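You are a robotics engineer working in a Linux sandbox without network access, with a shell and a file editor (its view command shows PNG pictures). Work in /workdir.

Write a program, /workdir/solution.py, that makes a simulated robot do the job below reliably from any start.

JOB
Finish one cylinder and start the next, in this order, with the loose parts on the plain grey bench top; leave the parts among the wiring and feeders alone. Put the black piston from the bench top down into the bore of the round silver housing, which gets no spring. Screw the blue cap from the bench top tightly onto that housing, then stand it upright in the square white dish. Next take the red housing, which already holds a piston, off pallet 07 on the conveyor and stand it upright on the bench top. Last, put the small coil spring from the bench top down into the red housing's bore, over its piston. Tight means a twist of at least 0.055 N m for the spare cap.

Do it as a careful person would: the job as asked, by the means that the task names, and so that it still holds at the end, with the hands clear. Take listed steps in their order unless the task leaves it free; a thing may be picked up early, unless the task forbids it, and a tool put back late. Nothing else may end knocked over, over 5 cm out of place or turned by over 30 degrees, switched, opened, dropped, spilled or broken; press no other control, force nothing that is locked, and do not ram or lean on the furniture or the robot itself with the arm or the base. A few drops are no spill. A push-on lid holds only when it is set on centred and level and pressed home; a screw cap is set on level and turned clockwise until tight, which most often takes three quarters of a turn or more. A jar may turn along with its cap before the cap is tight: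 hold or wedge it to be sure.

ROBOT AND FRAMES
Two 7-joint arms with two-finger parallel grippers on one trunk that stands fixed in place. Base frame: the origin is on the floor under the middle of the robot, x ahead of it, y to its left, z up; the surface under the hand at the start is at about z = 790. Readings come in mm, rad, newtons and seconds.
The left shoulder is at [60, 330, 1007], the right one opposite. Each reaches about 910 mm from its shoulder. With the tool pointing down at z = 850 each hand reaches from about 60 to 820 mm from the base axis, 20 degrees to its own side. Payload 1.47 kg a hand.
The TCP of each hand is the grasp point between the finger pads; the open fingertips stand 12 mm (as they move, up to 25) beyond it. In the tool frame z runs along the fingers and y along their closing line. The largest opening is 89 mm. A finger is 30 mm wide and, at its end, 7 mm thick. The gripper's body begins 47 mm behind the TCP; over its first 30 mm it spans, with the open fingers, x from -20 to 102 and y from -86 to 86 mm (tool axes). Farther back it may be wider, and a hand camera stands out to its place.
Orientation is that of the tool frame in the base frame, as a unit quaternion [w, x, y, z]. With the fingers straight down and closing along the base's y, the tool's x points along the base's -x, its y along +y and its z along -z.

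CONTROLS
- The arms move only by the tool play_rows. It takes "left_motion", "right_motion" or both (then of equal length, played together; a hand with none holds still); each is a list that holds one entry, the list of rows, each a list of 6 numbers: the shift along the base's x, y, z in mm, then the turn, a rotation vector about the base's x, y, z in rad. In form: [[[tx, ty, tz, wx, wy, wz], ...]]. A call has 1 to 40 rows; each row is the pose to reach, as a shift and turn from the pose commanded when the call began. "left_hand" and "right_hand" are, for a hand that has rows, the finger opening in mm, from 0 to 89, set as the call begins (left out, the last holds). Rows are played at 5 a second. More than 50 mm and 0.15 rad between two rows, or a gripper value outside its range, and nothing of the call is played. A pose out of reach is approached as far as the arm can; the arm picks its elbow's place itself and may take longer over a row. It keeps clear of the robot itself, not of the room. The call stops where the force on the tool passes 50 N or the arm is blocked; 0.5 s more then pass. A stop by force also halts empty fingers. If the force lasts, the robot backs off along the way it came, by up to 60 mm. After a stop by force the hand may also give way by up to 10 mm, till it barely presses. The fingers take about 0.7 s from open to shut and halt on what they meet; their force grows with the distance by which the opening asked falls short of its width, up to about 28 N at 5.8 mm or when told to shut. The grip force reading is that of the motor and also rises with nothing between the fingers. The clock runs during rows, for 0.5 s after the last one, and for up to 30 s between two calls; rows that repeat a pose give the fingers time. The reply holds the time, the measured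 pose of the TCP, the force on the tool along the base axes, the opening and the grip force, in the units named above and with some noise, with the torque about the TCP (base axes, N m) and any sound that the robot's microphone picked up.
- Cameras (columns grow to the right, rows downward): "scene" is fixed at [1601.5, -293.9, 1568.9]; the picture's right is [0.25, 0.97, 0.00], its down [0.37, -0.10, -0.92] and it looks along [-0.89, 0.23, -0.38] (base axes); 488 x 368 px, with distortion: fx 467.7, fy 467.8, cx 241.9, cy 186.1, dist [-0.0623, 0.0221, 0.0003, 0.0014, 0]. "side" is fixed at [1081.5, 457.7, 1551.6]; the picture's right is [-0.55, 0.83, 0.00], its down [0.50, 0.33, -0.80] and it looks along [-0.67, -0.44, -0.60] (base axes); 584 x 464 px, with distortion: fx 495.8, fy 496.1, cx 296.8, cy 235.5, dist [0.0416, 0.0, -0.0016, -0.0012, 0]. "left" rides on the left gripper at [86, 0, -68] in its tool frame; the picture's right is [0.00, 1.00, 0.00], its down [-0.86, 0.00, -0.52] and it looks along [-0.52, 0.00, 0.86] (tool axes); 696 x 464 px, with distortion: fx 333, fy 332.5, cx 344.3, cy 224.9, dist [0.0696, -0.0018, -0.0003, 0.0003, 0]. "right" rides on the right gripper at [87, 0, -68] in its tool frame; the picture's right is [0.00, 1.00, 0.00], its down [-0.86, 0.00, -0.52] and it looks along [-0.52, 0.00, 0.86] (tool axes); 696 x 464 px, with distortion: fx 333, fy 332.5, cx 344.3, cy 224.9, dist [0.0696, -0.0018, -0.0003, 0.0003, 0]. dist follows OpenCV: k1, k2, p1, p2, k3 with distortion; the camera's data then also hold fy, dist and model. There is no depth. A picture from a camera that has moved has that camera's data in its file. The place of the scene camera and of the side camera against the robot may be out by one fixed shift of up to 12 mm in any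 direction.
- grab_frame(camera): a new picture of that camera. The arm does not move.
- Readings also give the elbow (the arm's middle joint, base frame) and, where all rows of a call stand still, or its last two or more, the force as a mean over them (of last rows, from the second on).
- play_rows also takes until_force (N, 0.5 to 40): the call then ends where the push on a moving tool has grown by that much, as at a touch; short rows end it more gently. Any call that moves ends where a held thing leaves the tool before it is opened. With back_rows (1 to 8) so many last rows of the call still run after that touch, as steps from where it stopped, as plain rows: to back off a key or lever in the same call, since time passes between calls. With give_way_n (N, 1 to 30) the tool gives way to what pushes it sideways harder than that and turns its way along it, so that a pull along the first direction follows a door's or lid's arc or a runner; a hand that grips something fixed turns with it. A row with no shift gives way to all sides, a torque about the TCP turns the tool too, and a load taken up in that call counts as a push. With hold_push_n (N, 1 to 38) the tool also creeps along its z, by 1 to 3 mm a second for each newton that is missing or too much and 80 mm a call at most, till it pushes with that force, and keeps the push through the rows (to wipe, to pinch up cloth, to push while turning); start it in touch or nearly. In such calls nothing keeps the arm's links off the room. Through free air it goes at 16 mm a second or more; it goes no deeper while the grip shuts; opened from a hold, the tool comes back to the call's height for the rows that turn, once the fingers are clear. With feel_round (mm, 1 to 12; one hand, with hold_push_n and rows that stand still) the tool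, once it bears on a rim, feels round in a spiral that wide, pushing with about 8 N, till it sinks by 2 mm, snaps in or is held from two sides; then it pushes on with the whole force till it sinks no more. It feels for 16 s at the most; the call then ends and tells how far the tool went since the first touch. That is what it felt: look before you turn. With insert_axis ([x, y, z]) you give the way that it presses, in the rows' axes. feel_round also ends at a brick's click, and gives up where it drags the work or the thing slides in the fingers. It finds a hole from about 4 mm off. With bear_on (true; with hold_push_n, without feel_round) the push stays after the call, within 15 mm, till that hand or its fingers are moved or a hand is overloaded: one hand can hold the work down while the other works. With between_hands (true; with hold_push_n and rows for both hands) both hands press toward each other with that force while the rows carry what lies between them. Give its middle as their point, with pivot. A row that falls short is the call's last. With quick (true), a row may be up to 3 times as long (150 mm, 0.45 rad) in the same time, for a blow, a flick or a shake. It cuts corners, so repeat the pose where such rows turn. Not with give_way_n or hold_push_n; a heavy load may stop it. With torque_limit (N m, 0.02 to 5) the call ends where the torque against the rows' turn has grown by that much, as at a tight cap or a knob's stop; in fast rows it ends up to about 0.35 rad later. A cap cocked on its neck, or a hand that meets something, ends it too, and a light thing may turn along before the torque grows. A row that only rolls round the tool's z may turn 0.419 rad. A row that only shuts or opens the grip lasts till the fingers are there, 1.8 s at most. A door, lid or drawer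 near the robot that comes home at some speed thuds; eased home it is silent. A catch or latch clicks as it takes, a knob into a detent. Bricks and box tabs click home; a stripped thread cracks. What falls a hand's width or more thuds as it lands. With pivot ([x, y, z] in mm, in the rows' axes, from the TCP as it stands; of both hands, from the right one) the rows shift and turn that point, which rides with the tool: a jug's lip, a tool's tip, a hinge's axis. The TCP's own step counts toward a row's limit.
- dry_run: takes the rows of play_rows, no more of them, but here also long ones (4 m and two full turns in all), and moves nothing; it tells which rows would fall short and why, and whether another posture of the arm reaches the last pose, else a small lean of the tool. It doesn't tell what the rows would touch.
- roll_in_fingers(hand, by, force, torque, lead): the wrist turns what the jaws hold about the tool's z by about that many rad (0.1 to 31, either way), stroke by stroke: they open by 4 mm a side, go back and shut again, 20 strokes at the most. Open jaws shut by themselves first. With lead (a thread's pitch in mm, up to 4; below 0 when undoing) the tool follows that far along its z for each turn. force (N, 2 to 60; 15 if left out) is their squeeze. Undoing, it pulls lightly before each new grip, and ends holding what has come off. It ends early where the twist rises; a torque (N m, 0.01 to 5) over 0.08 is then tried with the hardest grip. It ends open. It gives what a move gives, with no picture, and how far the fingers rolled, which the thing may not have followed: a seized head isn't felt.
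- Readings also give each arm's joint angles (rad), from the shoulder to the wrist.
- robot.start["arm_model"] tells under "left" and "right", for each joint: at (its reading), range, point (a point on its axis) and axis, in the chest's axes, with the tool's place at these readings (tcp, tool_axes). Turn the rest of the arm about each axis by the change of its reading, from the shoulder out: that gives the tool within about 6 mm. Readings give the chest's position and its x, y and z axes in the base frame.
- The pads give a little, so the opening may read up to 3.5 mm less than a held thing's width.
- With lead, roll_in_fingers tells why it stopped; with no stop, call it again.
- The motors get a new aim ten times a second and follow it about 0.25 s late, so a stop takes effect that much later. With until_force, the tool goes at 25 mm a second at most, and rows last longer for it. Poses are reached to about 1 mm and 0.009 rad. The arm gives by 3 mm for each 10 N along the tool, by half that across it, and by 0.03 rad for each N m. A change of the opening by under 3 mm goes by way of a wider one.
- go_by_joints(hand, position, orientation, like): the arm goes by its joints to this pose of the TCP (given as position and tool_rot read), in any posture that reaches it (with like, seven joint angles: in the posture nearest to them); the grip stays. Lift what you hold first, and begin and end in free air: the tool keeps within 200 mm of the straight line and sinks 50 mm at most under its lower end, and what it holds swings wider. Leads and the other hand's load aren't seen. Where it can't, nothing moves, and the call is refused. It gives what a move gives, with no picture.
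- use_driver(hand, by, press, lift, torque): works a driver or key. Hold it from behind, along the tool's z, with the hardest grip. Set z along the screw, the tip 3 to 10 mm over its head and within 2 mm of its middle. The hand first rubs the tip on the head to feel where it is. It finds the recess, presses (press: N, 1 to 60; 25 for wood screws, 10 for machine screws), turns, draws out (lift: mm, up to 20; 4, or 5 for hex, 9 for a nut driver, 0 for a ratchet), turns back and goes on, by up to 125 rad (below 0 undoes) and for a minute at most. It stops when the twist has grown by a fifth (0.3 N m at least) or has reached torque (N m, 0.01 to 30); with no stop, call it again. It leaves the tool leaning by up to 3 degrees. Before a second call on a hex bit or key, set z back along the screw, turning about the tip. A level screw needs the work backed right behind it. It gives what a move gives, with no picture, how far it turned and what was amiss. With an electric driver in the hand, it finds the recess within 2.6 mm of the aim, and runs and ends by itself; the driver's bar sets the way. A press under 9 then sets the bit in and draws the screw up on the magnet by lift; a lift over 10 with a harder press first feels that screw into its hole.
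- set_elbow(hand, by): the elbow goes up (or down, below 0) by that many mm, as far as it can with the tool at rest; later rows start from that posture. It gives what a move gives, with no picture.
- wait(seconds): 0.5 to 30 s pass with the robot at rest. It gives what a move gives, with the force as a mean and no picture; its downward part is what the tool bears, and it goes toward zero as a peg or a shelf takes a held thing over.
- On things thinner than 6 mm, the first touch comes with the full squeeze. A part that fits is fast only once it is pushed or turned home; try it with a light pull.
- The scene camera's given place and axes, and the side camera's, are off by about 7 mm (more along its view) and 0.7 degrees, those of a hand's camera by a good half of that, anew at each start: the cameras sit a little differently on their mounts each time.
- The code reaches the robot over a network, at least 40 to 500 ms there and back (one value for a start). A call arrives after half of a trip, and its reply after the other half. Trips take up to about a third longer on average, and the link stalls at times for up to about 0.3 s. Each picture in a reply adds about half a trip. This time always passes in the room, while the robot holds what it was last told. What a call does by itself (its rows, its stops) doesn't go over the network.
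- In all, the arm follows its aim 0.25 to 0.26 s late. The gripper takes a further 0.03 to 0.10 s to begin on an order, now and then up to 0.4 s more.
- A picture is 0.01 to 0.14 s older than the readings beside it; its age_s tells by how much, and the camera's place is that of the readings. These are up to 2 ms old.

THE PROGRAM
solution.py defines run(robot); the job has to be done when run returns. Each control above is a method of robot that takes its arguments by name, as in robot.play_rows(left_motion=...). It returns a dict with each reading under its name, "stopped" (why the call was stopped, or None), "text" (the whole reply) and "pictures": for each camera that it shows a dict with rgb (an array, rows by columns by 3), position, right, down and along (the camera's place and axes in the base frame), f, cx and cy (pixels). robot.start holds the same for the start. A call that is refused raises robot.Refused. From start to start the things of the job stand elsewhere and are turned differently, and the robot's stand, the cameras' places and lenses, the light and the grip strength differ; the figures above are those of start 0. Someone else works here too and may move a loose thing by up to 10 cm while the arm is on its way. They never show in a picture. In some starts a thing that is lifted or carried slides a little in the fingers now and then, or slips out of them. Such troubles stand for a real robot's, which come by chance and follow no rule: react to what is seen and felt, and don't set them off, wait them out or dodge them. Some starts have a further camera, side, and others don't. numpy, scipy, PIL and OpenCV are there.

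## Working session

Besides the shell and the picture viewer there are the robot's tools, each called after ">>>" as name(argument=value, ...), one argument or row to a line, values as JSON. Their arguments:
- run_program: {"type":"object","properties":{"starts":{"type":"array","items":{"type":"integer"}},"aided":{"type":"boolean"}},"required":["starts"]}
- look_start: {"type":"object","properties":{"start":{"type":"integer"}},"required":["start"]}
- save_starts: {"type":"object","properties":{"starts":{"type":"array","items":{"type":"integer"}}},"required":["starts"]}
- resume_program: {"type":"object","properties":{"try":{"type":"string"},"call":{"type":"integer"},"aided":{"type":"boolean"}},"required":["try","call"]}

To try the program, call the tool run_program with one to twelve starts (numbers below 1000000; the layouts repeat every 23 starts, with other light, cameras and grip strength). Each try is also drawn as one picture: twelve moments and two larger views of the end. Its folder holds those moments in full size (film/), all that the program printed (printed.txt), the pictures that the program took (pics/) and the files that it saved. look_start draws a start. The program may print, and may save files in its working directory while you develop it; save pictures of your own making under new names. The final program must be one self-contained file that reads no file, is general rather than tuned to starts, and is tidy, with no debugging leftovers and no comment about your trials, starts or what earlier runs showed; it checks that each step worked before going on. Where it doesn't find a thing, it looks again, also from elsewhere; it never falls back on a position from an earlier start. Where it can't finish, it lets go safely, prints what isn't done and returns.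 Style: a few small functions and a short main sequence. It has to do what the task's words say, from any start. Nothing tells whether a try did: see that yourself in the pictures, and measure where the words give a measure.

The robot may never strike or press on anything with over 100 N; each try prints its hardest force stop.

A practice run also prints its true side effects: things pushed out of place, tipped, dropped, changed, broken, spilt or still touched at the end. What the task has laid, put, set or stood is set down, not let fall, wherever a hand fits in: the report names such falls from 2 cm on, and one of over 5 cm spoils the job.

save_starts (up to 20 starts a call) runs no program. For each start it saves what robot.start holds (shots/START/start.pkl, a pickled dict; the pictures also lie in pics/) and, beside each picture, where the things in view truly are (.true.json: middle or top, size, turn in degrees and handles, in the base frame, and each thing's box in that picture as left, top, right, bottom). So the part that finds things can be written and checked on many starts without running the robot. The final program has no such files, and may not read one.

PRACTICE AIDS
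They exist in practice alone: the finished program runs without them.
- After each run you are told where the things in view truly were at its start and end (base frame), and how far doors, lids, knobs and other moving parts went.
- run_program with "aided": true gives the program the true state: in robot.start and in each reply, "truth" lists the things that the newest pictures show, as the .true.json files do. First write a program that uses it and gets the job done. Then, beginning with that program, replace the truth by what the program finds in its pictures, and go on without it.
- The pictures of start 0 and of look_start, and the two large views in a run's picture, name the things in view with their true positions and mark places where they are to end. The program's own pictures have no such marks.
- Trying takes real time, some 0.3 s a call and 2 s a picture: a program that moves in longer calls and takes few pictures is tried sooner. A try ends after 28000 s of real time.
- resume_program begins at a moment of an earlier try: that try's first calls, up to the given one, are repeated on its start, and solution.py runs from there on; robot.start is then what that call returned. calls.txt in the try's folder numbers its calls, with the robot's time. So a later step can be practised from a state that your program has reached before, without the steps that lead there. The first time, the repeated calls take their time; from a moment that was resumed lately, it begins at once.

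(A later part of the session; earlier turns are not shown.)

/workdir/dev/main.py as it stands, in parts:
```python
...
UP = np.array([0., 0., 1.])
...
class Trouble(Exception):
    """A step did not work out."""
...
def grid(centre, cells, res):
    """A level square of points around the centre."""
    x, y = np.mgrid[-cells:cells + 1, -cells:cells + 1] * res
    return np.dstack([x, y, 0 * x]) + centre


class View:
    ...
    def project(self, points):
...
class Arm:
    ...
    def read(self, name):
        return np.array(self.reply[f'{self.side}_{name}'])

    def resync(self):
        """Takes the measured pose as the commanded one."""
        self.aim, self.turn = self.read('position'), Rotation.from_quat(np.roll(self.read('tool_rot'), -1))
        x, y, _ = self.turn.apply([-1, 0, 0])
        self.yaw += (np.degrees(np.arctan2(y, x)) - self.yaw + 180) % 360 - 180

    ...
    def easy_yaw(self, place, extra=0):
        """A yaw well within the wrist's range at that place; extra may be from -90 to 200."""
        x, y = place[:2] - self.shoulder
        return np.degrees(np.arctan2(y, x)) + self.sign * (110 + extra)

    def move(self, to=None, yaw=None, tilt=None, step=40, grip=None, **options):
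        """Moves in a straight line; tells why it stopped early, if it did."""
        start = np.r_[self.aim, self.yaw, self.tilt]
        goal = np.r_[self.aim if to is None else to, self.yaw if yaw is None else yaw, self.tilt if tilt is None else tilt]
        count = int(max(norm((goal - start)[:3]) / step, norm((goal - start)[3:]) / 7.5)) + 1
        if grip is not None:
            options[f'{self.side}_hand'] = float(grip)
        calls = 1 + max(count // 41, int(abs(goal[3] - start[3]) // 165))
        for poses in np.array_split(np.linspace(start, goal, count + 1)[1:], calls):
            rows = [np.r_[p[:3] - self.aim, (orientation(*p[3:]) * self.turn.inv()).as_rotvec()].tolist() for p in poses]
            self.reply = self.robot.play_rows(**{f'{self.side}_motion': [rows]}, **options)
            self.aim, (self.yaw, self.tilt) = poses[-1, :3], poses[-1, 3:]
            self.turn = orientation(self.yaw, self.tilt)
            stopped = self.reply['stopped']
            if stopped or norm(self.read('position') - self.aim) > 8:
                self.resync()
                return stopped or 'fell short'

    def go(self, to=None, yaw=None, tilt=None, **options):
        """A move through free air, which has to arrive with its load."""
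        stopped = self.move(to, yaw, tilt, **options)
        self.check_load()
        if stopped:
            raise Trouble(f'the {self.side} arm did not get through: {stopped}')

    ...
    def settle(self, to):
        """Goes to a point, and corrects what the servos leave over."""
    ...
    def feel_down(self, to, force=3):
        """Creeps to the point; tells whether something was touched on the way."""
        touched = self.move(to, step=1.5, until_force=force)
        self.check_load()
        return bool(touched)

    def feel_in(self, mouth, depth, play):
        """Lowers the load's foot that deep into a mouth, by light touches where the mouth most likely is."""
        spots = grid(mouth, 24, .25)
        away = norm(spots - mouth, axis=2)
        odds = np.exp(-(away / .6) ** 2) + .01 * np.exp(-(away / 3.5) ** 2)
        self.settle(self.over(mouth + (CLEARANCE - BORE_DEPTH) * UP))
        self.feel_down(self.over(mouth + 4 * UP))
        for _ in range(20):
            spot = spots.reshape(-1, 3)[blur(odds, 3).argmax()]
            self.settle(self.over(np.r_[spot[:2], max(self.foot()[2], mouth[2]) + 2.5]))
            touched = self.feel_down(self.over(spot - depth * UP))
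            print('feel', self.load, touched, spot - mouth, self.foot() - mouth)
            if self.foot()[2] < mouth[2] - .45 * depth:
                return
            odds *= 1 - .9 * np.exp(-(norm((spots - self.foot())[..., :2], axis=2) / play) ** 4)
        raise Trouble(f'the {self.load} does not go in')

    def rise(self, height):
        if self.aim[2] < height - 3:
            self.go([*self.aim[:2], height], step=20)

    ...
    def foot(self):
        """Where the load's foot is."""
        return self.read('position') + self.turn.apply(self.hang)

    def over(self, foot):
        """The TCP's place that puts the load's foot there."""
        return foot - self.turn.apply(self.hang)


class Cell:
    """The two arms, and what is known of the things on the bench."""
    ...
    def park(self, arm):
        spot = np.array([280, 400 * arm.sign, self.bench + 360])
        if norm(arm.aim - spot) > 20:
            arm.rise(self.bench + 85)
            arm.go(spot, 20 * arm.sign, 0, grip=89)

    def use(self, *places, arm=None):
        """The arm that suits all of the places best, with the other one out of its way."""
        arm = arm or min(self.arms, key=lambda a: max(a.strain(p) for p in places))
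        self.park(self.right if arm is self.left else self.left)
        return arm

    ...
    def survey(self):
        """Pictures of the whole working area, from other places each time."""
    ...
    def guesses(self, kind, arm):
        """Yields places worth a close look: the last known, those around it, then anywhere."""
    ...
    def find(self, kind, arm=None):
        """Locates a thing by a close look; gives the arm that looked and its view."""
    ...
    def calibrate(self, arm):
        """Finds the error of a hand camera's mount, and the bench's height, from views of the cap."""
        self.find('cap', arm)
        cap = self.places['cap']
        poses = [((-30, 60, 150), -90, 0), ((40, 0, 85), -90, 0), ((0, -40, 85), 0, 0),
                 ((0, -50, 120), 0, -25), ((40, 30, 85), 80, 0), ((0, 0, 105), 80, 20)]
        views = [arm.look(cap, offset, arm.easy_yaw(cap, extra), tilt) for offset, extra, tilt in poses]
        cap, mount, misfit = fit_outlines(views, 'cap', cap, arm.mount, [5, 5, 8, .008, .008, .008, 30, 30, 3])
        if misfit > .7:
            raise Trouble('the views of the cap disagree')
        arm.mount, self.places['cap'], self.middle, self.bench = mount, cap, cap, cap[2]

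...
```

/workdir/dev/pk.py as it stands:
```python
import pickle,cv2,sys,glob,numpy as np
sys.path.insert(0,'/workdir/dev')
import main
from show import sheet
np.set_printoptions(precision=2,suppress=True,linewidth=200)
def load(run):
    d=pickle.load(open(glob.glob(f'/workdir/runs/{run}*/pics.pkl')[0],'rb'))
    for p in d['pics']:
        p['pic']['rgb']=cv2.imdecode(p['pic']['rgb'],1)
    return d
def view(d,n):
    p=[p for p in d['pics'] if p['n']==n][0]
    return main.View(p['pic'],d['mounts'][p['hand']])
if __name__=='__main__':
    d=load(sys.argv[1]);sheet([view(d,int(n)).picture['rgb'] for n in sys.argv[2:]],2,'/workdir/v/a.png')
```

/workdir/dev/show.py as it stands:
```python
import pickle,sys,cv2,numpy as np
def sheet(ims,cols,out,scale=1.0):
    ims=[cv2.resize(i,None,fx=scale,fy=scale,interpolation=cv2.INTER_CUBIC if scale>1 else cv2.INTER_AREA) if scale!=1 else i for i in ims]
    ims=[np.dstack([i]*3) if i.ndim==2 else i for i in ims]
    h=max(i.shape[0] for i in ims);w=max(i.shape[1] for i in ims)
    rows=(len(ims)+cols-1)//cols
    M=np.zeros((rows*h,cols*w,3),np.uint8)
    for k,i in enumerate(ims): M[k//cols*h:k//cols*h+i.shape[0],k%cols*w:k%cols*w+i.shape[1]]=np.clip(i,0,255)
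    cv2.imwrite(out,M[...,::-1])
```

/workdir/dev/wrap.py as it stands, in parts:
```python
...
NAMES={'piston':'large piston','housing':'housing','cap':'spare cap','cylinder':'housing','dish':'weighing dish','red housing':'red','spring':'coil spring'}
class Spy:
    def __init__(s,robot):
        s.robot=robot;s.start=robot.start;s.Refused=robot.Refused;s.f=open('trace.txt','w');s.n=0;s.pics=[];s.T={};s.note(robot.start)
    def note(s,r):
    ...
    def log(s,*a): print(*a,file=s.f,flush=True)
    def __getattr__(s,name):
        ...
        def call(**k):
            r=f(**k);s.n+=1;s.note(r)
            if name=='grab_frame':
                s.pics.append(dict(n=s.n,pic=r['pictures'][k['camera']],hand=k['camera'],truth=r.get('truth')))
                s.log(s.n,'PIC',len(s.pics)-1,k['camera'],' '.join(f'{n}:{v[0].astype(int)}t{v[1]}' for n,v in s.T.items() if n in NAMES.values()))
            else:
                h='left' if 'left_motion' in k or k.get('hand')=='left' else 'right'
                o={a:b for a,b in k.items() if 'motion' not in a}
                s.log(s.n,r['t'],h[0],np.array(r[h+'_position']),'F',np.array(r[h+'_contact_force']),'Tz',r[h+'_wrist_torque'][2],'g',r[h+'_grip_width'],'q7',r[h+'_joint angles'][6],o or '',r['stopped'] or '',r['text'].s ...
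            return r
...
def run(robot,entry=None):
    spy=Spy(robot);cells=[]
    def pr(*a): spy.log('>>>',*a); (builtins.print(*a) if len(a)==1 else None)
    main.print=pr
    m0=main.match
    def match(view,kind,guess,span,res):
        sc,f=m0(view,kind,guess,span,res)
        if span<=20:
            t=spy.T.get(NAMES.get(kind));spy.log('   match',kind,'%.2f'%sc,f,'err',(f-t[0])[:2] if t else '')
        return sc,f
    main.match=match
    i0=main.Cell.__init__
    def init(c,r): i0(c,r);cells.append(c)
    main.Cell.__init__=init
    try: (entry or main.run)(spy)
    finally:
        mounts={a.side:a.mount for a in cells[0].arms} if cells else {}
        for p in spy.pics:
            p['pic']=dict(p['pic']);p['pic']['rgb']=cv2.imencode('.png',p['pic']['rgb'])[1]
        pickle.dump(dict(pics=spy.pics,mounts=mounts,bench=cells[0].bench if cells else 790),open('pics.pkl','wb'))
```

```bash
cd /workdir; cat > dev/exp.py <<'E'
import pickle,glob,numpy as np,main,wrap
from main import UP,norm
def restore(robot,run):
    d=pickle.load(open(glob.glob(f'/workdir/runs/{run}*/pics.pkl')[0],'rb'))
    c=main.Cell(robot);c.bench=d['bench']
    for a in c.arms:
        a.mount=d['mounts'][a.side]
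        e=a.easy_yaw(a.aim,50);a.yaw=e;a.resync()
    return c
def entry(robot):
    c=restore(robot,'021_start0');a=c.right
    a.load='cap';a.hang=np.array([0,0,816-c.bench]);c.places['housing']=np.array([304.3,236.5,c.bench])
    for r in (0,1,1.5,2,3):
      for th in ((0,) if r==0 else (0,90,180,270)):
        c.find('housing',a);h0=c.places['housing'];m=h0+25*UP
        off=np.array([0,-.7,0])+r*np.array([np.cos(np.radians(th)),np.sin(np.radians(th)),0])
        a.settle(a.over(m+19*UP));a.feel_down(a.over(m+4*UP));a.settle(a.over(m+off+2.5*UP))
        a.feel_down(a.over(m+off-5*UP));f0=a.foot()-m
        y=a.yaw
        a.move(hold_push_n=5);f1=a.foot()-m
        a.move(yaw=y+30,hold_push_n=5);f2=a.foot()-m
        a.resync();a.move(a.aim+19*UP,step=5);a.resync()
        c.find('housing',a)
        main.print(f'{r} {th} {f0.round(1)} {f1.round(1)} {f2.round(1)} moved {(c.places["housing"]-h0)[:2].round(1)}')
def run(robot): wrap.run(robot,entry)
E
cat > solution.py <<'E'
import sys; sys.path.insert(0,'/workdir/dev')
from exp import run
E
```

```text
(no output)
```

>>> resume_program(
  try="021_start0",
  call=88,
  aided=true,
)

```text
start 0: the program crashed; ended at 175 s after 16 calls; force stops 0; side effects: housing silver tipped; piston black on the floor; spare cap is still touched; housing silver was dropped, not set down; picture: runs/022_start0/film.png
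truly, at the start (base frame, mm): large piston middle [317.0, 163.0, 802.0], turned 114.0 degrees; housing silver top [302.0, 235.0, 793.0], turned 154.0 degrees; large-bore housing middle [302.0, 235.0, 802.0], turned 76.0 degrees; weighing dish top [261.0, -31.0, 793.0], turned 107.0 degrees; large-bore housing middle [692.0, 363.0, 973.0], turned -100.0 degrees; assembly bench top top [380.0, -400.0, 790.0], turned -90.0 degrees; coil spring middle [384.0, 103.0, 798.0], turned 62.0 degrees; housing red top [692.0, 363.0, 964.0], turned -90.0 degrees; near limit switch middle [550.0, 398.0, 939.0], slid to -0.0 (shut 0.0, open 4.0)
truly, at the end (base frame, mm): large piston middle [290.0, 303.0, 13.0], turned -168.0 degrees; housing silver top [284.0, 345.0, 20.0], turned 137.0 degrees; large-bore housing middle [290.0, 352.0, 20.0], turned 137.0 degrees; weighing dish top [261.0, -31.0, 793.0], turned 107.0 degrees; large-bore housing middle [692.0, 363.0, 973.0], turned -100.0 degrees; assembly bench top top [380.0, -400.0, 790.0], turned -90.0 degrees; coil spring middle [384.0, 103.0, 798.0], turned 62.0 degrees; housing red top [692.0, 363.0, 964.0], turned -90.0 degrees; spare cap middle [288.0, 250.0, 958.0], turned -122.0 degrees; near limit switch middle [550.0, 398.0, 939.0], slid to -0.0 (shut 0.0, open 4.0); weighing dish middle [261.0, -31.0, 795.0], turned 107.0 degrees; small piston middle [364.0, -120.0, 802.0], turned -90.0 degrees; small piston middle [692.0, 363.0, 976.0], turned -90.0 degrees
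truly, parts that move: near limit switch slides from 0 (shut) to 4 (open) mm: -0 at the start, -0 to -0 on the way, -0 at the end; gauge plunger slides from 0 (shut) to 55 (open) mm: -0 at the start, -0 to -0 on the way, -0 at the end; spring slide slides from 0 (shut) to 80 (open) mm: 0 at the start, 0 to 0 on the way, 0 at the end
Traceback (most recent call last):
  File "/workdir/dev/exp.py", line 25, in run
    def run(robot): wrap.run(robot,entry)
                    ~~~~~~~~^^^^^^^^^^^^^
  File "/workdir/dev/wrap.py", line 50, in run
    try: (entry or main.run)(spy)
         ~~~~~~~~~~~~~~~~~~~^^^^^
  File "/workdir/dev/exp.py", line 23, in entry
    c.find('housing',a)
    ~~~~~~^^^^^^^^^^^^^
  File "/workdir/dev/main.py", line 412, in find
    raise Trouble(f'the {kind} cannot be found')
main.Trouble: the housing cannot be found
```

```bash
cd /workdir; cut -c1-250 runs/022_start0/trace.txt | sed 's/large piston.*housing:/housing:/; s/weighing.*spare/ /'
```

```text
1 153.8 r [343.7 198.4 859.7] F [ 0.4 -0.6  0. ] Tz 0.01 g 40.1 q7 -1.073   
2 PIC 0 right housing:[303 236 802]t0   cap:[343 199 839]t0
   match housing 0.74 [303.62 235.8  788.87] err [ 0.62 -0.2 ]
   match housing 0.73 [303.62 235.83 788.87] err [ 0.62 -0.17]
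3 155.9 r [304.1 234.6 862. ] F [0.1 0.3 0.6] Tz 0.04 g 40.1 q7 -0.986   
4 157.0 r [302.8 235.1 859.7] F [-0.5  0.6 -0.2] Tz 0.01 g 40.1 q7 -0.984   
5 158.2 r [304.1 235.8 859.8] F [1.6 0.4 0. ] Tz 0.0 g 40.1 q7 -0.986   
6 161.3 r [304.  234.6 844.4] F [ 0.3  0.  -0.5] Tz -0.01 g 40.1 q7 -0.979 {'until_force': 3}  
7 162.4 r [303.9 233.4 843.6] F [-0.3 -0.2  1.1] Tz 0.01 g 40.1 q7 -0.979   
8 163.6 r [304.  234.8 843.9] F [ 0.4 -0.2 -0.5] Tz -0.01 g 40.1 q7 -0.979   
9 165.4 r [303.  235.2 840.4] F [0.5 0.8 0.9] Tz 0.01 g 40.1 q7 -0.976 {'until_force': 3} stopped in row 4 (right hand): the force on the tool changed by as much as was asked; the commanded pose now lies on the row's line, as far along as the tool go
10 166.5 r [303.5 234.9 838.5] F [0.2 0.5 0.2] Tz 0.01 g 40.1 q7 -0.969 {'hold_push_n': 5}  
11 168.4 r [304.  235.4 838.1] F [0.8 0.6 3.9] Tz -0.04 g 40.1 q7 -1.452 {'hold_push_n': 5}  
12 170.1 r [303.4 235.  854.7] F [ 0.  -0.4 -1.1] Tz 0.03 g 40.1 q7 -1.464   
13 171.8 r [344.2 197.9 860. ] F [ 0.5 -0.4  0.2] Tz 0.03 g 40.1 q7 -1.079   
14 PIC 1 right housing:[344 199 824]t1   cap:[343 199 839]t1
   match housing 0.20 [315.21 223.47 788.87] err [-28.79  24.47]
   match housing 0.15 [315.28 224.29 788.87] err [-28.72  25.29]
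15 174.3 r [288.7 249.3 978.5] F [-0.3 -0.7 -0.3] Tz 0.02 g 39.1 q7 -1.002   heard: thud
16 PIC 2 right housing:[275 337  49]t106   cap:[287 250 958]t1
```

```bash
cd /workdir; python - <<'E'
import re
s=open('dev/main.py').read()
s=s.replace("""        self.find('cap', arm)
        cap = self.places['cap']
        poses""","""        cap = self.places.pop('cap', None)
        if cap is None:
            self.survey()
            cap = next(self.guesses('cap', arm), None)
        if cap is None:
            raise Trouble('the cap cannot be found')
        self.use(arm=arm)
        poses""")
s=s.replace("""            arm.go(spot, 20 * arm.sign, 0, grip=89)""","""            arm.move(spot, arm.easy_yaw(spot, -60), 0, grip=89)""")
s=s.replace("""            touched = self.feel_down(self.over(spot - depth * UP))
            print('feel', self.load, touched, spot - mouth, self.foot() - mouth)
""","""            height, floor = np.inf, self.over(mouth - depth * UP)[2]
            while self.aim[2] < height - .4:
                height = self.aim[2]
                touched = self.feel_down([*self.aim[:2], floor])
                print('feel', self.load, touched, spot - mouth, self.foot() - mouth)
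                if not touched:
                    break
""")
s=s.replace("""    def move(self, to=None, yaw=None, tilt=None, step=40, grip=None, **options):
        \"\"\"Moves in a straight line; tells why it stopped early, if it did.\"\"\"
""","""    def move(self, to=None, yaw=None, tilt=None, step=None, grip=None, **options):
        \"\"\"Moves in a straight line; tells why it stopped early, if it did.\"\"\"
        step = step or (15 if self.load else 40)
""")
s=s.replace("self.go([*self.aim[:2], height], step=20)","self.go([*self.aim[:2], height], step=15)")
open('dev/main.py','w').write(s)
s=open('dev/wrap.py').read()
s=s.replace("""                s.log(s.n,'PIC',len(s.pics)-1,k['camera'],' '.join(f'{n}:{v[0].astype(int)}t{v[1]}' for n,v in s.T.items() if n in NAMES.values()))
""","""                now={n:v for n,v in s.T.items() if n in NAMES.values()}
                ch={n:v for n,v in now.items() if n not in s.last or np.abs(s.last[n][0]-v[0]).max()>2.5 or (s.last[n][1] or 0)!=(v[1] or 0)}
                s.last.update(ch)
                s.log(s.n,'PIC',len(s.pics)-1,k['camera'],' '.join(f'{n}:{v[0].astype(int)}t{v[1]}' for n,v in ch.items()))
                for a in (s.cells[0].arms if s.cells else []):
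                    if a.load and NAMES[a.load] in s.T:
                        p,t,_=s.T[NAMES[a.load]];half={'piston':12,'cap':4,'cylinder':12.5,'red housing':12.5,'spring':8.5}[a.load]
                        s.log('>>> inhand',a.load,a.turn.inv().apply(p-half*main.UP-a.foot()).round(1),'tilt',t)
""")
s=s.replace("s.T={};s.note","s.T={};s.last={};s.cells=[];s.note").replace("spy=Spy(robot);cells=[]","spy=Spy(robot);cells=spy.cells")
open('dev/wrap.py','w').write(s)
E
cat > solution.py <<'E'
import sys; sys.path.insert(0,'/workdir/dev')
from wrap import run
E
```

```text
(no output)
```

>>> run_program(
  starts=[2,4,5,7,9,10,12,13],
  aided=true,
)

```text
start 2: the program ran to its end; ended at 373 s after 221 calls; force stops 0; side effects: none; picture: runs/023_start2/film.png
truly, at the start (base frame, mm): large piston middle [306.0, 52.0, 802.0], turned -51.0 degrees; housing silver top [517.0, 85.0, 793.0], turned -172.0 degrees; large-bore housing middle [517.0, 85.0, 802.0], turned 110.0 degrees; weighing dish top [365.0, -178.0, 793.0], turned 30.0 degrees; large-bore housing middle [742.0, 363.0, 973.0], turned -100.0 degrees; assembly bench top top [430.0, -400.0, 790.0], turned -90.0 degrees; coil spring middle [447.0, -34.0, 798.0], turned -142.0 degrees; housing red top [742.0, 363.0, 964.0], turned -90.0 degrees; weighing dish middle [365.0, -178.0, 795.0], turned 30.0 degrees; small piston middle [460.0, -197.0, 802.0], turned -90.0 degrees; spare cap middle [400.0, -20.0, 794.0], turned -90.0 degrees; near limit switch middle [600.0, 398.0, 939.0], slid to -0.0 (shut 0.0, open 4.0)
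truly, at the end (base frame, mm): large piston middle [366.0, -179.0, 808.0], turned -174.0 degrees; housing silver top [365.0, -179.0, 796.0], turned -7.0 degrees; large-bore housing middle [365.0, -179.0, 805.0], turned -85.0 degrees; weighing dish top [365.0, -178.0, 793.0], turned 30.0 degrees; large-bore housing middle [366.0, -46.0, 802.0], turned -149.0 degrees; assembly bench top top [430.0, -400.0, 790.0], turned -90.0 degrees; coil spring middle [447.0, -34.0, 798.0], turned -142.0 degrees; housing red top [366.0, -46.0, 793.0], turned -139.0 degrees; near limit switch middle [600.0, 398.0, 939.0], slid to -0.0 (shut 0.0, open 4.0); spare cap middle [365.0, -179.0, 818.0], turned 108.0 degrees; weighing dish middle [365.0, -178.0, 795.0], turned 30.0 degrees; small piston middle [461.0, -197.0, 802.0], turned -90.0 degrees
truly, parts that move: near limit switch slides from 0 (shut) to 4 (open) mm: -0 at the start, -0 to -0 on the way, -0 at the end; gauge plunger slides from 0 (shut) to 55 (open) mm: -0 at the start, -0 to -0 on the way, -0 at the end; spring slide slides from 0 (shut) to 80 (open) mm: 0 at the start, 0 to 0 on the way, 0 at the end; conveyor clamp knob turns from 0 (shut) to 180 (open) degrees: 0 at the start, 0 to 0 on the way, 0 at the end; clamp link slides from -5 (shut) to 5 (open) mm: 0 at the start, 0 to 0 on the way, 0 at the end; plate clamp knob turns from 0 (shut) to 180 (open) degrees: 0 at the start, 0 to 0 on the way, 0 at the end
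insert_piston: the fingers missed the piston
insert_spring: the fingers missed the spring
insert_spring: the fingers missed the spring
insert_spring: the fingers missed the spring

start 4: the program ran to its end; ended at 331 s after 207 calls; force stops 0; side effects: none; picture: runs/023_start4/film.png
truly, at the start (base frame, mm): large piston middle [238.0, 186.0, 802.0], turned 43.0 degrees; housing silver top [309.0, 120.0, 793.0], turned -72.0 degrees; large-bore housing middle [309.0, 120.0, 802.0], turned -150.0 degrees; weighing dish top [228.0, -92.0, 793.0], turned -31.0 degrees; large-bore housing middle [692.0, 413.0, 973.0], turned -100.0 degrees; assembly bench top top [380.0, -350.0, 790.0], turned -90.0 degrees; coil spring middle [396.0, 77.0, 798.0], turned -93.0 degrees; housing red top [692.0, 413.0, 964.0], turned -90.0 degrees; small piston middle [345.0, -70.0, 802.0], turned -90.0 degrees; spare cap middle [350.0, 30.0, 794.0], turned -90.0 degrees; weighing dish middle [228.0, -92.0, 795.0], turned -31.0 degrees
truly, at the end (base frame, mm): large piston middle [229.0, -92.0, 808.0], turned -169.0 degrees; housing silver top [229.0, -92.0, 796.0], turned 95.0 degrees; large-bore housing middle [229.0, -92.0, 805.0], turned 17.0 degrees; weighing dish top [228.0, -92.0, 793.0], turned -31.0 degrees; large-bore housing middle [347.0, 14.0, 802.0], turned -153.0 degrees; assembly bench top top [380.0, -350.0, 790.0], turned -90.0 degrees; coil spring middle [346.0, 14.0, 805.0], turned -59.0 degrees; housing red top [347.0, 14.0, 793.0], turned -143.0 degrees; near limit switch middle [550.0, 448.0, 939.0], slid to -0.0 (shut 0.0, open 4.0); gauge plunger middle [660.0, -500.0, 952.0], slid to -0.0 (shut 0.0, open 55.0)
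truly, parts that move: near limit switch slides from 0 (shut) to 4 (open) mm: -0 at the start, -0 to -0 on the way, -0 at the end; gauge plunger slides from 0 (shut) to 55 (open) mm: -0 at the start, -0 to -0 on the way, -0 at the end; spring slide slides from 0 (shut) to 80 (open) mm: 0 at the start, 0 to 0 on the way, 0 at the end; conveyor clamp knob turns from 0 (shut) to 180 (open) degrees: 0 at the start, 0 to 0 on the way, 0 at the end; clamp link slides from -5 (shut) to 5 (open) mm: 0 at the start, 0 to 0 on the way, 0 at the end; plate clamp knob turns from 0 (shut) to 180 (open) degrees: 0 at the start, 0 to 0 on the way, 0 at the end
insert_spring: the fingers missed the spring

start 5: the program ran to its end; ended at 363 s after 215 calls; force stops 0; side effects: none; picture: runs/023_start5/film.png
truly, at the start (base frame, mm): large piston middle [508.0, -149.0, 802.0], turned -99.0 degrees; housing silver top [365.0, 1.0, 793.0], turned -94.0 degrees; large-bore housing middle [365.0, 1.0, 802.0], turned -172.0 degrees; weighing dish top [581.0, -25.0, 793.0], turned 60.0 degrees; large-bore housing middle [792.0, 363.0, 973.0], turned -100.0 degrees; assembly bench top top [480.0, -400.0, 790.0], turned -90.0 degrees; coil spring middle [450.0, -169.0, 798.0], turned -111.0 degrees; housing red top [792.0, 363.0, 964.0], turned -90.0 degrees; spare cap middle [450.0, -20.0, 794.0], turned -90.0 degrees
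truly, at the end (base frame, mm): large piston middle [583.0, -25.0, 808.0], turned 72.0 degrees; housing silver top [582.0, -24.0, 796.0], turned 40.0 degrees; large-bore housing middle [582.0, -24.0, 805.0], turned -38.0 degrees; weighing dish top [581.0, -25.0, 793.0], turned 60.0 degrees; large-bore housing middle [440.0, -45.0, 802.0], turned -145.0 degrees; assembly bench top top [480.0, -400.0, 790.0], turned -90.0 degrees; coil spring middle [450.0, -169.0, 798.0], turned -111.0 degrees; housing red top [440.0, -45.0, 793.0], turned -135.0 degrees; small piston middle [514.0, -252.0, 802.0], turned -92.0 degrees
truly, parts that move: gauge plunger slides from 0 (shut) to 55 (open) mm: -0 at the start, -0 to -0 on the way, -0 at the end; spring slide slides from 0 (shut) to 80 (open) mm: 0 at the start, 0 to 0 on the way, 0 at the end; conveyor clamp knob turns from 0 (shut) to 180 (open) degrees: 0 at the start, 0 to 0 on the way, 0 at the end; clamp link slides from -5 (shut) to 5 (open) mm: 0 at the start, 0 to 0 on the way, 0 at the end; plate clamp knob turns from 0 (shut) to 180 (open) degrees: 0 at the start, 0 to 0 on the way, 0 at the end; near limit switch slides from 0 (shut) to 4 (open) mm: -0 at the start, -0 to -0 on the way, -0 at the end
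insert_piston: the piston slipped out of the fingers
insert_piston: the right arm did not get through: stopped in row 1 (right hand): the held thing left the tool; the commanded pose is now the measured one
insert_spring: the fingers missed the spring
insert_spring: the fingers missed the spring
insert_spring: the fingers missed the spring

start 7: the program ran to its end; ended at 364 s after 231 calls; force stops 0; side effects: none; picture: runs/023_start7/film.png
truly, at the start (base frame, mm): large piston middle [361.0, -119.0, 802.0], turned -20.0 degrees; housing silver top [532.0, 188.0, 793.0], turned -16.0 degrees; large-bore housing middle [532.0, 188.0, 802.0], turned -94.0 degrees; weighing dish top [540.0, -240.0, 793.0], turned -104.0 degrees; large-bore housing middle [742.0, 413.0, 973.0], turned -100.0 degrees; assembly bench top top [430.0, -350.0, 790.0], turned -90.0 degrees; coil spring middle [441.0, 118.0, 798.0], turned 81.0 degrees; housing red top [742.0, 413.0, 964.0], turned -90.0 degrees
truly, at the end (base frame, mm): large piston middle [540.0, -241.0, 808.0], turned -99.0 degrees; housing silver top [540.0, -240.0, 796.0], turned -134.0 degrees; large-bore housing middle [540.0, -240.0, 805.0], turned 148.0 degrees; weighing dish top [540.0, -240.0, 793.0], turned -104.0 degrees; large-bore housing middle [406.0, 22.0, 802.0], turned -146.0 degrees; assembly bench top top [430.0, -350.0, 790.0], turned -90.0 degrees; coil spring middle [406.0, 23.0, 805.0], turned 43.0 degrees; housing red top [406.0, 22.0, 793.0], turned -136.0 degrees; near limit switch middle [600.0, 448.0, 939.0], slid to -0.0 (shut 0.0, open 4.0); spare cap middle [540.0, -240.0, 818.0], turned 158.0 degrees
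truly, parts that move: near limit switch slides from 0 (shut) to 4 (open) mm: -0 at the start, -0 to -0 on the way, -0 at the end; gauge plunger slides from 0 (shut) to 55 (open) mm: -0 at the start, -0 to -0 on the way, -0 at the end; spring slide slides from 0 (shut) to 80 (open) mm: 0 at the start, 0 to 0 on the way, 0 at the end; conveyor clamp knob turns from 0 (shut) to 180 (open) degrees: 0 at the start, 0 to 0 on the way, 0 at the end; clamp link slides from -5 (shut) to 5 (open) mm: 0 at the start, 0 to 0 on the way, 0 at the end; plate clamp knob turns from 0 (shut) to 180 (open) degrees: 0 at the start, 0 to 0 on the way, 0 at the end

start 9: the program ran to its end; ended at 380 s after 244 calls; force stops 0; side effects: none; picture: runs/023_start9/film.png
truly, at the start (base frame, mm): large piston middle [330.0, -188.0, 802.0], turned 145.0 degrees; housing silver top [551.0, 74.0, 793.0], turned -90.0 degrees; large-bore housing middle [551.0, 74.0, 802.0], turned -168.0 degrees; weighing dish top [358.0, -93.0, 793.0], turned -105.0 degrees; large-bore housing middle [792.0, 413.0, 973.0], turned -100.0 degrees; assembly bench top top [480.0, -350.0, 790.0], turned -90.0 degrees; coil spring middle [603.0, 24.0, 798.0], turned 8.0 degrees; housing red top [792.0, 413.0, 964.0], turned -90.0 degrees
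truly, at the end (base frame, mm): large piston middle [556.0, 69.0, 805.0], turned 55.0 degrees; housing silver top [556.0, 70.0, 793.0], turned 135.0 degrees; large-bore housing middle [556.0, 70.0, 802.0], turned 57.0 degrees; weighing dish top [358.0, -93.0, 793.0], turned -105.0 degrees; large-bore housing middle [792.0, 413.0, 973.0], turned -100.0 degrees; assembly bench top top [480.0, -350.0, 790.0], turned -90.0 degrees; coil spring middle [603.0, 24.0, 798.0], turned 8.0 degrees; housing red top [792.0, 413.0, 964.0], turned -90.0 degrees; near limit switch middle [650.0, 448.0, 939.0], slid to -0.0 (shut 0.0, open 4.0)
truly, parts that move: near limit switch slides from 0 (shut) to 4 (open) mm: -0 at the start, -0 to -0 on the way, -0 at the end; gauge plunger slides from 0 (shut) to 55 (open) mm: -0 at the start, -0 to -0 on the way, -0 at the end; spring slide slides from 0 (shut) to 80 (open) mm: 0 at the start, 0 to 0 on the way, 0 at the end
fill_dish: the dish cannot be found
fill_dish: the dish cannot be found
fill_dish: the dish cannot be found

start 10: the program ran to its end; ended at 340 s after 183 calls; force stops 0; side effects: none; picture: runs/023_start10/film.png
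truly, at the start (base frame, mm): large piston middle [384.0, 154.0, 802.0], turned 65.0 degrees; housing silver top [448.0, 42.0, 793.0], turned -169.0 degrees; large-bore housing middle [448.0, 42.0, 802.0], turned 113.0 degrees; weighing dish top [566.0, 81.0, 793.0], turned 11.0 degrees; large-bore housing middle [742.0, 363.0, 973.0], turned -100.0 degrees; assembly bench top top [430.0, -400.0, 790.0], turned -90.0 degrees; coil spring middle [454.0, 188.0, 798.0], turned -41.0 degrees; housing red top [742.0, 363.0, 964.0], turned -90.0 degrees; spare cap middle [400.0, -20.0, 794.0], turned -90.0 degrees; small piston middle [460.0, -37.0, 802.0], turned -90.0 degrees
truly, at the end (base frame, mm): large piston middle [565.0, 81.0, 808.0], turned -172.0 degrees; housing silver top [565.0, 81.0, 796.0], turned 22.0 degrees; large-bore housing middle [565.0, 81.0, 805.0], turned -56.0 degrees; weighing dish top [566.0, 81.0, 793.0], turned 10.0 degrees; large-bore housing middle [367.0, -67.0, 802.0], turned -148.0 degrees; assembly bench top top [430.0, -400.0, 790.0], turned -90.0 degrees; coil spring middle [366.0, -65.0, 805.0], turned -70.0 degrees; housing red top [367.0, -67.0, 793.0], turned -138.0 degrees
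truly, parts that move: gauge plunger slides from 0 (shut) to 55 (open) mm: -0 at the start, -0 to -0 on the way, -0 at the end; spring slide slides from 0 (shut) to 80 (open) mm: 0 at the start, 0 to 0 on the way, 0 at the end; conveyor clamp knob turns from 0 (shut) to 180 (open) degrees: 0 at the start, 0 to 0 on the way, 0 at the end; clamp link slides from -5 (shut) to 5 (open) mm: 0 at the start, 0 to 0 on the way, 0 at the end; plate clamp knob turns from 0 (shut) to 180 (open) degrees: 0 at the start, 0 to 0 on the way, 0 at the end; near limit switch slides from 0 (shut) to 4 (open) mm: -0 at the start, -0 to -0 on the way, -0 at the end

start 12: the program ran to its end; ended at 321 s after 184 calls; force stops 0; side effects: none; picture: runs/023_start12/film.png
truly, at the start (base frame, mm): large piston middle [263.0, 165.0, 802.0], turned 44.0 degrees; housing silver top [373.0, 167.0, 793.0], turned 84.0 degrees; large-bore housing middle [373.0, 167.0, 802.0], turned 6.0 degrees; weighing dish top [341.0, -146.0, 793.0], turned 159.0 degrees; large-bore housing middle [692.0, 363.0, 973.0], turned -100.0 degrees; assembly bench top top [380.0, -400.0, 790.0], turned -90.0 degrees; coil spring middle [264.0, 26.0, 798.0], turned -83.0 degrees; housing red top [692.0, 363.0, 964.0], turned -90.0 degrees; near limit switch middle [550.0, 398.0, 939.0], slid to -0.0 (shut 0.0, open 4.0)
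truly, at the end (base frame, mm): large piston middle [342.0, -145.0, 808.0], turned -75.0 degrees; housing silver top [342.0, -146.0, 796.0], turned -22.0 degrees; large-bore housing middle [342.0, -146.0, 805.0], turned -100.0 degrees; weighing dish top [341.0, -146.0, 793.0], turned 159.0 degrees; large-bore housing middle [369.0, -13.0, 802.0], turned -154.0 degrees; assembly bench top top [380.0, -400.0, 790.0], turned -90.0 degrees; coil spring middle [370.0, -13.0, 805.0], turned -99.0 degrees; housing red top [369.0, -13.0, 793.0], turned -144.0 degrees; near limit switch middle [550.0, 398.0, 939.0], slid to -0.0 (shut 0.0, open 4.0); small piston middle [410.0, -232.0, 802.0], turned -90.0 degrees; spare cap middle [342.0, -146.0, 818.0], turned -172.0 degrees; weighing dish middle [341.0, -146.0, 795.0], turned 159.0 degrees
truly, parts that move: near limit switch slides from 0 (shut) to 4 (open) mm: -0 at the start, -0 to -0 on the way, -0 at the end; gauge plunger slides from 0 (shut) to 55 (open) mm: -0 at the start, -0 to -0 on the way, -0 at the end; spring slide slides from 0 (shut) to 80 (open) mm: 0 at the start, 0 to 0 on the way, 0 at the end; conveyor clamp knob turns from 0 (shut) to 180 (open) degrees: 0 at the start, 0 to 0 on the way, 0 at the end; clamp link slides from -5 (shut) to 5 (open) mm: 0 at the start, 0 to 0 on the way, 0 at the end; plate clamp knob turns from 0 (shut) to 180 (open) degrees: 0 at the start, 0 to 0 on the way, 0 at the end

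start 13: the program ran to its end; ended at 408 s after 235 calls; force stops 0; side effects: none; picture: runs/023_start13/film.png
truly, at the start (base frame, mm): large piston middle [256.0, -63.0, 802.0], turned 168.0 degrees; housing silver top [261.0, 186.0, 793.0], turned -5.0 degrees; large-bore housing middle [261.0, 186.0, 802.0], turned -83.0 degrees; weighing dish top [472.0, 125.0, 793.0], turned 77.0 degrees; large-bore housing middle [742.0, 413.0, 973.0], turned -100.0 degrees; assembly bench top top [430.0, -350.0, 790.0], turned -90.0 degrees; coil spring middle [291.0, 9.0, 798.0], turned -90.0 degrees; housing red top [742.0, 413.0, 964.0], turned -90.0 degrees
truly, at the end (base frame, mm): large piston middle [472.0, 126.0, 808.0], turned -148.0 degrees; housing silver top [473.0, 126.0, 796.0], turned 82.0 degrees; large-bore housing middle [473.0, 126.0, 805.0], turned 4.0 degrees; weighing dish top [472.0, 125.0, 793.0], turned 77.0 degrees; large-bore housing middle [403.0, 11.0, 802.0], turned -147.0 degrees; assembly bench top top [430.0, -350.0, 790.0], turned -90.0 degrees; coil spring middle [404.0, 12.0, 805.0], turned -98.0 degrees; housing red top [403.0, 11.0, 793.0], turned -137.0 degrees; near limit switch middle [600.0, 448.0, 939.0], slid to -0.0 (shut 0.0, open 4.0)
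truly, parts that move: near limit switch slides from 0 (shut) to 4 (open) mm: -0 at the start, -0 to -0 on the way, -0 at the end; spring slide slides from 0 (shut) to 80 (open) mm: 0 at the start, 0 to 0 on the way, 0 at the end; gauge plunger slides from 0 (shut) to 55 (open) mm: -0 at the start, -0 to -0 on the way, -0 at the end; conveyor clamp knob turns from 0 (shut) to 180 (open) degrees: 0 at the start, 0 to 0 on the way, 0 at the end; clamp link slides from -5 (shut) to 5 (open) mm: 0 at the start, 0 to 0 on the way, 0 at the end; plate clamp knob turns from 0 (shut) to 180 (open) degrees: 0 at the start, 0 to 0 on the way, 0 at the end
screw_cap: the cap slipped out of the fingers
tighten_cap: the right arm did not get through: stopped in row 1 (right hand): the held thing left the tool; the commanded pose is now the measured one
```

```bash
cd /workdir; for s in 2 4 5; do echo == $s; grep -B3 -E 'missed' runs/023_start$s/trace.txt | cut -c1-130 | grep -v '^--' | grep -E 'hand|missed'; done; grep -h "inhand" runs/023_*/trace.txt | sort | uniq -c | sort -k4,4 | awk '{$1="";print}' | paste - - | cut -c1-130
```

```text
== 2
55 100.8 l [306.4  51.5 830.5] F [ 0.  -0.5  0.5] Tz -0.01 g 0.1 q7 -1.147 {'left_hand': 0.0}  
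>>> insert_piston: the fingers missed the piston
187 315.7 r [ 459.9 -196.9  823.9] F [0.1 0.4 0.1] Tz 0.03 g 8.6 q7 -1.33 {'right_hand': 0.0}  
>>> insert_spring: the fingers missed the spring
203 342.4 r [ 460.7 -197.1  823.6] F [ 0.7 -0.4 -0.8] Tz -0.01 g 8.4 q7 -1.388 {'right_hand': 0.0}  
>>> insert_spring: the fingers missed the spring
218 367.4 r [ 460.9 -196.6  824.1] F [-0.1  0.2  0.6] Tz 0.05 g 8.5 q7 -0.819 {'right_hand': 0.0}  
>>> insert_spring: the fingers missed the spring
== 4
175 282.1 l [396.3  77.2 823.2] F [ 0.1 -0.7 -0.3] Tz 0.04 g 0.0 q7 -0.658 {'left_hand': 0.0}  
>>> insert_spring: the fingers missed the spring
== 5
188 322.9 r [ 510.8 -250.9  823.7] F [-0.7 -0.5 -0.4] Tz 0.01 g 8.6 q7 -1.361 {'right_hand': 0.0}  
>>> insert_spring: the fingers missed the spring
201 341.2 r [ 512.5 -251.5  823.8] F [-0.6  0.3  0. ] Tz 0.01 g 9.0 q7 -1.368 {'right_hand': 0.0}  
>>> insert_spring: the fingers missed the spring
212 357.2 r [ 513.8 -251.1  824.3] F [ 0.1 -0.2  0. ] Tz 0.0 g 8.7 q7 -1.372 {'right_hand': 0.0}  
>>> insert_spring: the fingers missed the spring
 >>> inhand cap [ 0.4 0.5 -2.2] tilt 0	 >>> inhand cap [ 0.9 0.3 -1.8] tilt 0
 >>> inhand cap [ 0.9 -0.2 -0.9] tilt 0	 >>> inhand cap [ 0.9 -0.3 -0.9] tilt 0
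 >>> inhand cap [-0.5 -0.1 -1.2] tilt 0	 >>> inhand cap [-0.8 -0. -1.6] tilt 0
 >>> inhand cap [-0.9 -0.3 -1.2] tilt 0	 >>> inhand cap [-1.5 -0. -1.1] tilt 0
 >>> inhand cylinder [ 0.2 -1.3 -1.4] tilt 0	 >>> inhand cylinder [ 0.4 -0. -0.7] tilt 0
 >>> inhand cylinder [ 0.7 -0.2 -1.3] tilt 0	 >>> inhand cylinder [ 0.9 -0.2 -1.2] tilt 0
 >>> inhand cylinder [ 1.2 0.2 -0.8] tilt 0	 >>> inhand cylinder [-0.6 -0.1 -2.2] tilt 0
 >>> inhand cylinder [-0.9 -0.3 -0.6] tilt 0	 >>> inhand cylinder [-1.2 0.5 -1.6] tilt 0
 >>> inhand piston [ 0. -0.3 -0.2] tilt 0	 >>> inhand piston [ 0.1 -0.1 -2.8] tilt 1
 >>> inhand piston [ 0.4 0.5 -1. ] tilt 0	 >>> inhand piston [ 0.7 -0.1 -1.8] tilt 1
 >>> inhand piston [-0.1 0.2 -1.3] tilt 0	 >>> inhand piston [-0.1 0.4 -1.7] tilt 0
 >>> inhand piston [-0.3 0.3 -1.2] tilt 1	 >>> inhand piston [-0.5 -0.1 -0.6] tilt 1
 >>> inhand red housing [ 0.2 -0.2 0.2] tilt 0	 >>> inhand red housing [-0.1 -0.6 1.3] tilt 2
 >>> inhand red housing [-1.1 -0. -0.2] tilt 0	 >>> inhand red housing [-1.4 -0.1 1. ] tilt 4
 >>> inhand red housing [-2.4 0. 5.3] tilt 3	 >>> inhand red housing [-3.8 0.7 5.8] tilt 2
 >>> inhand red housing [2.1 0. 0.3] tilt 0	 >>> inhand spring [ 0.2 0.3 -1.6] tilt 1
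 >>> inhand spring [ 0.3 0.6 -2.1] tilt 1	 >>> inhand spring [ 0.7 0.2 -0.5] tilt 0
 >>> inhand spring [ 1.1 0.1 -2.4] tilt 0	 >>> inhand spring [-0.4 -0.3 -0.7] tilt 0
```

```bash
cd /workdir; cat > dev/ev.sh <<'E'
#!/bin/bash
for d in /workdir/runs/$1*; do echo "== $d"; grep -E "${2:-PIC [0-9]+ [a-z]+ .|left the tool|>>> [a-z_]+: |>>> not}" $d/trace.txt | tail -n +${3:-2} | sed 's/large piston/piston/; s/weighing //; s/coil //; s/spare //; s/stopped in row.*left the tool.*/LEFT TOOL/; s/ F \[.*Tz [-0-9.]*//; s/  */ /g' | cut -c1-140; done
E
chmod +x dev/ev.sh; dev/ev.sh 023_start2; dev/ev.sh 023_start5;  dev/ev.sh 023_start13
```

```text
== /workdir/runs/023_start2
>>> insert_piston: the fingers missed the piston
59 PIC 21 left piston:[260 10 802]t0
75 PIC 25 left piston:[525 140 847]t0
85 PIC 26 left piston:[517 84 805]t0
98 PIC 29 left cap:[526 138 839]t0
114 PIC 30 left cap:[517 84 816]t0
126 202.8 l [518.7 83.4 844.5] g 19.6 q7 -2.152 LEFT TOOL
143 PIC 33 left piston:[ 385 -154 889]t0 housing:[ 385 -154 886]t0 cap:[ 385 -154 899]t0
152 PIC 34 left piston:[ 366 -179 808]t0 housing:[ 365 -179 805]t0 cap:[ 365 -179 818]t0
169 PIC 37 left red:[356 36 939]t0
176 PIC 38 left red:[366 -46 802]t0
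>>> insert_spring: the fingers missed the spring
>>> insert_spring: the fingers missed the spring
>>> insert_spring: the fingers missed the spring
>>> not done: insert_spring
== /workdir/runs/023_start5
>>> insert_piston: the piston slipped out of the fingers
54 92.7 r [390.1 -47.9 873.2] g 0.2 q7 -1.342 LEFT TOOL
>>> insert_piston: the right arm did not get through: LEFT TOOL
56 PIC 21 right piston:[392 -50 802]t0
72 PIC 26 right piston:[391 -48 846]t1
85 PIC 27 right piston:[364 1 805]t0
98 PIC 30 right cap:[390 -47 838]t0
112 PIC 31 right piston:[367 2 805]t0 cap:[367 1 816]t0
124 196.0 r [368. 1.7 844.7] g 19.8 q7 -0.482 LEFT TOOL
137 PIC 34 right piston:[587 -54 889]t0 housing:[587 -54 886]t0 cap:[587 -54 899]t0
146 PIC 35 left piston:[583 -25 808]t0 housing:[582 -24 805]t0 cap:[582 -24 818]t0
163 PIC 38 left red:[403 31 933]t3
171 PIC 39 right red:[440 -45 802]t0
>>> insert_spring: the fingers missed the spring
>>> insert_spring: the fingers missed the spring
>>> insert_spring: the fingers missed the spring
>>> not done: insert_spring
== /workdir/runs/023_start13
58 PIC 21 right piston:[304 150 847]t0
67 PIC 22 right piston:[261 187 805]t0
82 142.1 r [340.2 105.8 859.7] g 0.0 q7 -1.618 LEFT TOOL
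>>> screw_cap: the cap slipped out of the fingers
86 PIC 25 right cap:[381 58 794]t0
108 PIC 30 right cap:[303 151 840]t0
122 PIC 31 right housing:[261 189 802]t0 cap:[261 189 815]t0
135 229.2 r [261.7 190.2 844.7] g 19.8 q7 -0.552 LEFT TOOL
>>> tighten_cap: the right arm did not get through: LEFT TOOL
139 PIC 32 right piston:[265 190 805]t0 housing:[264 190 802]t0 cap:[264 190 815]t0
150 250.2 r [265.8 193.4 844.7] g 19.5 q7 -0.543 LEFT TOOL
169 PIC 35 right piston:[485 97 887]t0 housing:[486 98 885]t0 cap:[486 98 898]t0
178 PIC 36 left piston:[472 126 808]t0 housing:[473 126 805]t0 cap:[473 126 818]t0
197 PIC 39 left red:[356 78 940]t2
204 PIC 40 left red:[403 11 802]t0
221 PIC 43 right spring:[427 -39 842]t0
234 PIC 44 right spring:[404 12 805]t0
```

```bash
cd /workdir; grep -E "match spring" runs/023_*/trace.txt | awk 'NR%2==0' | cut -c10-110; grep -E "match dish" runs/023_*/trace.txt | cut -c10-110 | awk '{print $1,$4}' | tr '\n' ';'; grep -n -A3 -E "^17[6-9] |^18[0-2] " runs/023_start2/trace.txt | grep PIC;  grep -E "PIC" runs/023_start5/trace.txt | tail -7 | cut -c1-20; grep -E "PIC|dish" runs/023_start9/trace.txt | sed -n 36,60p | cut -c1-100
```

```text
start10/trace.txt:   match spring 0.81 [453.17 187.31 789.49] err [-0.83 -0.69]
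start10/trace.txt:   match spring 0.83 [453.23 187.61 789.49] err [-0.77 -0.39]
start12/trace.txt:   match spring 0.81 [264.11  26.59 788.75] err [0.11 0.59]
start12/trace.txt:   match spring 0.81 [264.31  26.85 788.75] err [0.31 0.85]
start13/trace.txt:   match spring 0.78 [291.24   9.62 789.54] err [0.24 0.62]
start13/trace.txt:   match spring 0.77 [291.17   9.84 789.54] err [0.17 0.84]
start2/trace.txt:   match spring 0.62 [ 460.58 -196.44  788.88] err [  13.58 -162.44]
start2/trace.txt:   match spring 0.62 [ 460.09 -196.38  788.88] err [  13.09 -162.38]
start2/trace.txt:   match spring 0.61 [ 460.47 -196.47  788.88] err [  13.47 -162.47]
start2/trace.txt:   match spring 0.63 [ 461.37 -196.34  788.88] err [  14.37 -162.34]
start4/trace.txt:   match spring 0.02 [332.35 138.22 787.69] err [-63.65  61.22]
start4/trace.txt:   match spring 0.77 [396.16  76.81 787.69] err [ 0.16 -0.19]
start4/trace.txt:   match spring 0.78 [396.75  77.11 787.69] err [0.75 0.11]
start4/trace.txt:   match spring 0.03 [404.57  86.82 787.69] err [-0.43 85.82]
start4/trace.txt:   match spring 0.75 [405.58   1.04 787.69] err [0.58 0.04]
start5/trace.txt:   match spring 0.07 [389.51 -21.05 789.04] err [-60.49 147.95]
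start5/trace.txt:   match spring 0.40 [319.86  11.55 789.04] err [-130.14  180.55]
start5/trace.txt:   match spring 0.33 [270.85  37.94 789.04] err [-179.15  206.94]
start5/trace.txt:   match spring 0.55 [ 511.   -251.23  789.04] err [ 61.   -82.23]
start5/trace.txt:   match spring 0.56 [ 510.92 -250.75  789.04] err [ 60.92 -81.75]
start5/trace.txt:   match spring 0.59 [ 511.86 -251.52  789.04] err [ 61.86 -82.52]
start5/trace.txt:   match spring 0.58 [ 513.17 -251.29  789.04] err [ 63.17 -82.29]
start7/trace.txt:   match spring 0.82 [441.42 118.67 788.26] err [0.42 0.67]
start7/trace.txt:   match spring 0.82 [441.38 118.65 788.26] err [0.38 0.65]
start10/trace.txt: 0.68;start10/trace.txt: 0.68;start12/trace.txt: 0.50;start12/trace.txt: 0.53;start13/trace.txt: 0.72;start13/trace.txt: 0.76;start2/trace.txt: 0.73;start2/trace.txt: 0.77;start4/trace.txt: 0.30;start4/trace.txt: 0.69;start4/trace.txt: 0.69;start5/trace.txt: 0.75;start5/trace.txt: 0.75;start7/trace.txt: 0.43;start7/trace.txt: 0.55;start7/trace.txt: 0.54;start9/trace.txt: 0.43;start9/trace.txt: 0.43;start9/trace.txt: 0.19;start9/trace.txt: 0.42;start9/trace.txt: 0.24;start9/trace.txt: 0.45;start9/trace.txt: 0.07;start9/trace.txt: 0.42;start9/trace.txt: 0.06;start9/trace.txt: 0.43;start9/trace.txt: 0.12;start9/trace.txt: 0.42;start9/trace.txt: 0.25;start9/trace.txt: 0.43;start9/trace.txt: 0.24;start9/trace.txt: 0.44;start9/trace.txt: 0.07;start9/trace.txt: 0.43;start9/trace.txt: 0.18;223:176 PIC 38 left red:[366 -46 802]t0
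228:179 PIC 39 right 
232:181 PIC 40 right 
179 PIC 43 right 
181 PIC 44 right 
183 PIC 45 right 
192 PIC 46 right 
194 PIC 47 right 
205 PIC 48 right 
207 PIC 49 right 
118 PIC 32 right 
120 PIC 33 right 
122 PIC 34 right 
124 PIC 35 right 
127 PIC 36 left 
129 PIC 37 left 
131 PIC 38 left 
133 PIC 39 left 
135 PIC 40 left 
137 PIC 41 left 
   match dish 0.42 [357.55 -93.98 789.15] err [-0.45 -0.98]
140 PIC 42 right 
   match dish 0.24 [320.99 260.89 789.15] err [-37.01 353.89]
142 PIC 43 right 
144 PIC 44 right 
147 PIC 45 left 
149 PIC 46 left 
151 PIC 47 left 
   match dish 0.45 [358.2  -93.23 789.15] err [ 0.2  -0.23]
153 PIC 48 left 
   match dish 0.07 [256.72 -59.92 789.15] err [-101.28   33.08]
>>> fill_dish: the dish cannot be found
155 PIC 49 left 
   match dish 0.42 [358.32 -93.26 789.15] err [ 0.32 -0.26]
157 PIC 50 left 
```

```bash
cd /workdir/dev; cat > t9.py <<'E'
from pk import *
ims=[]
def crop(v,p,half,res):
    u,w=v.project(main.grid(np.array(p,float),round(half/res),res))
    return cv2.remap(v.picture['rgb'],u,w,cv2.INTER_CUBIC)
def st(i):
    i=i.astype(float);a,b=np.percentile(i,[.5,99.5]);return np.clip((i-a)/(b-a)*255,0,255)
for run,n,p in (('023_start9',137,(358,-93,795)),('023_start9',151,(358,-93,795)),('023_start12',0,(341,-146,795)),('023_start7',0,(540,-240,795))):
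    d=load(run)
    if not n:
        import re
        L=open(glob.glob(f'../runs/{run}/trace.txt')[0]).read().split('\n')
        i=[k for k,l in enumerate(L) if 'match dish' in l][-1];n=int([l for l in L[:i] if 'PIC' in l][-1].split()[0])
    ims.append(st(crop(view(d,n),p,75,.5)))
for run,n,p in (('023_start2',181,(460,-197,800)),('023_start5',183,(510,-251,800)),('023_start13',211,(291,9,800)),('023_start4',170,(396,77,800))):
    d=load(run);ns=[q['n'] for q in d['pics']];n=min(ns,key=lambda k:abs(k-n))
    ims.append(st(crop(view(d,n),p,22.5,.15)))
sheet(ims,4,'/workdir/v/a.png')
E
python t9.py
```

```text
(no output)
```

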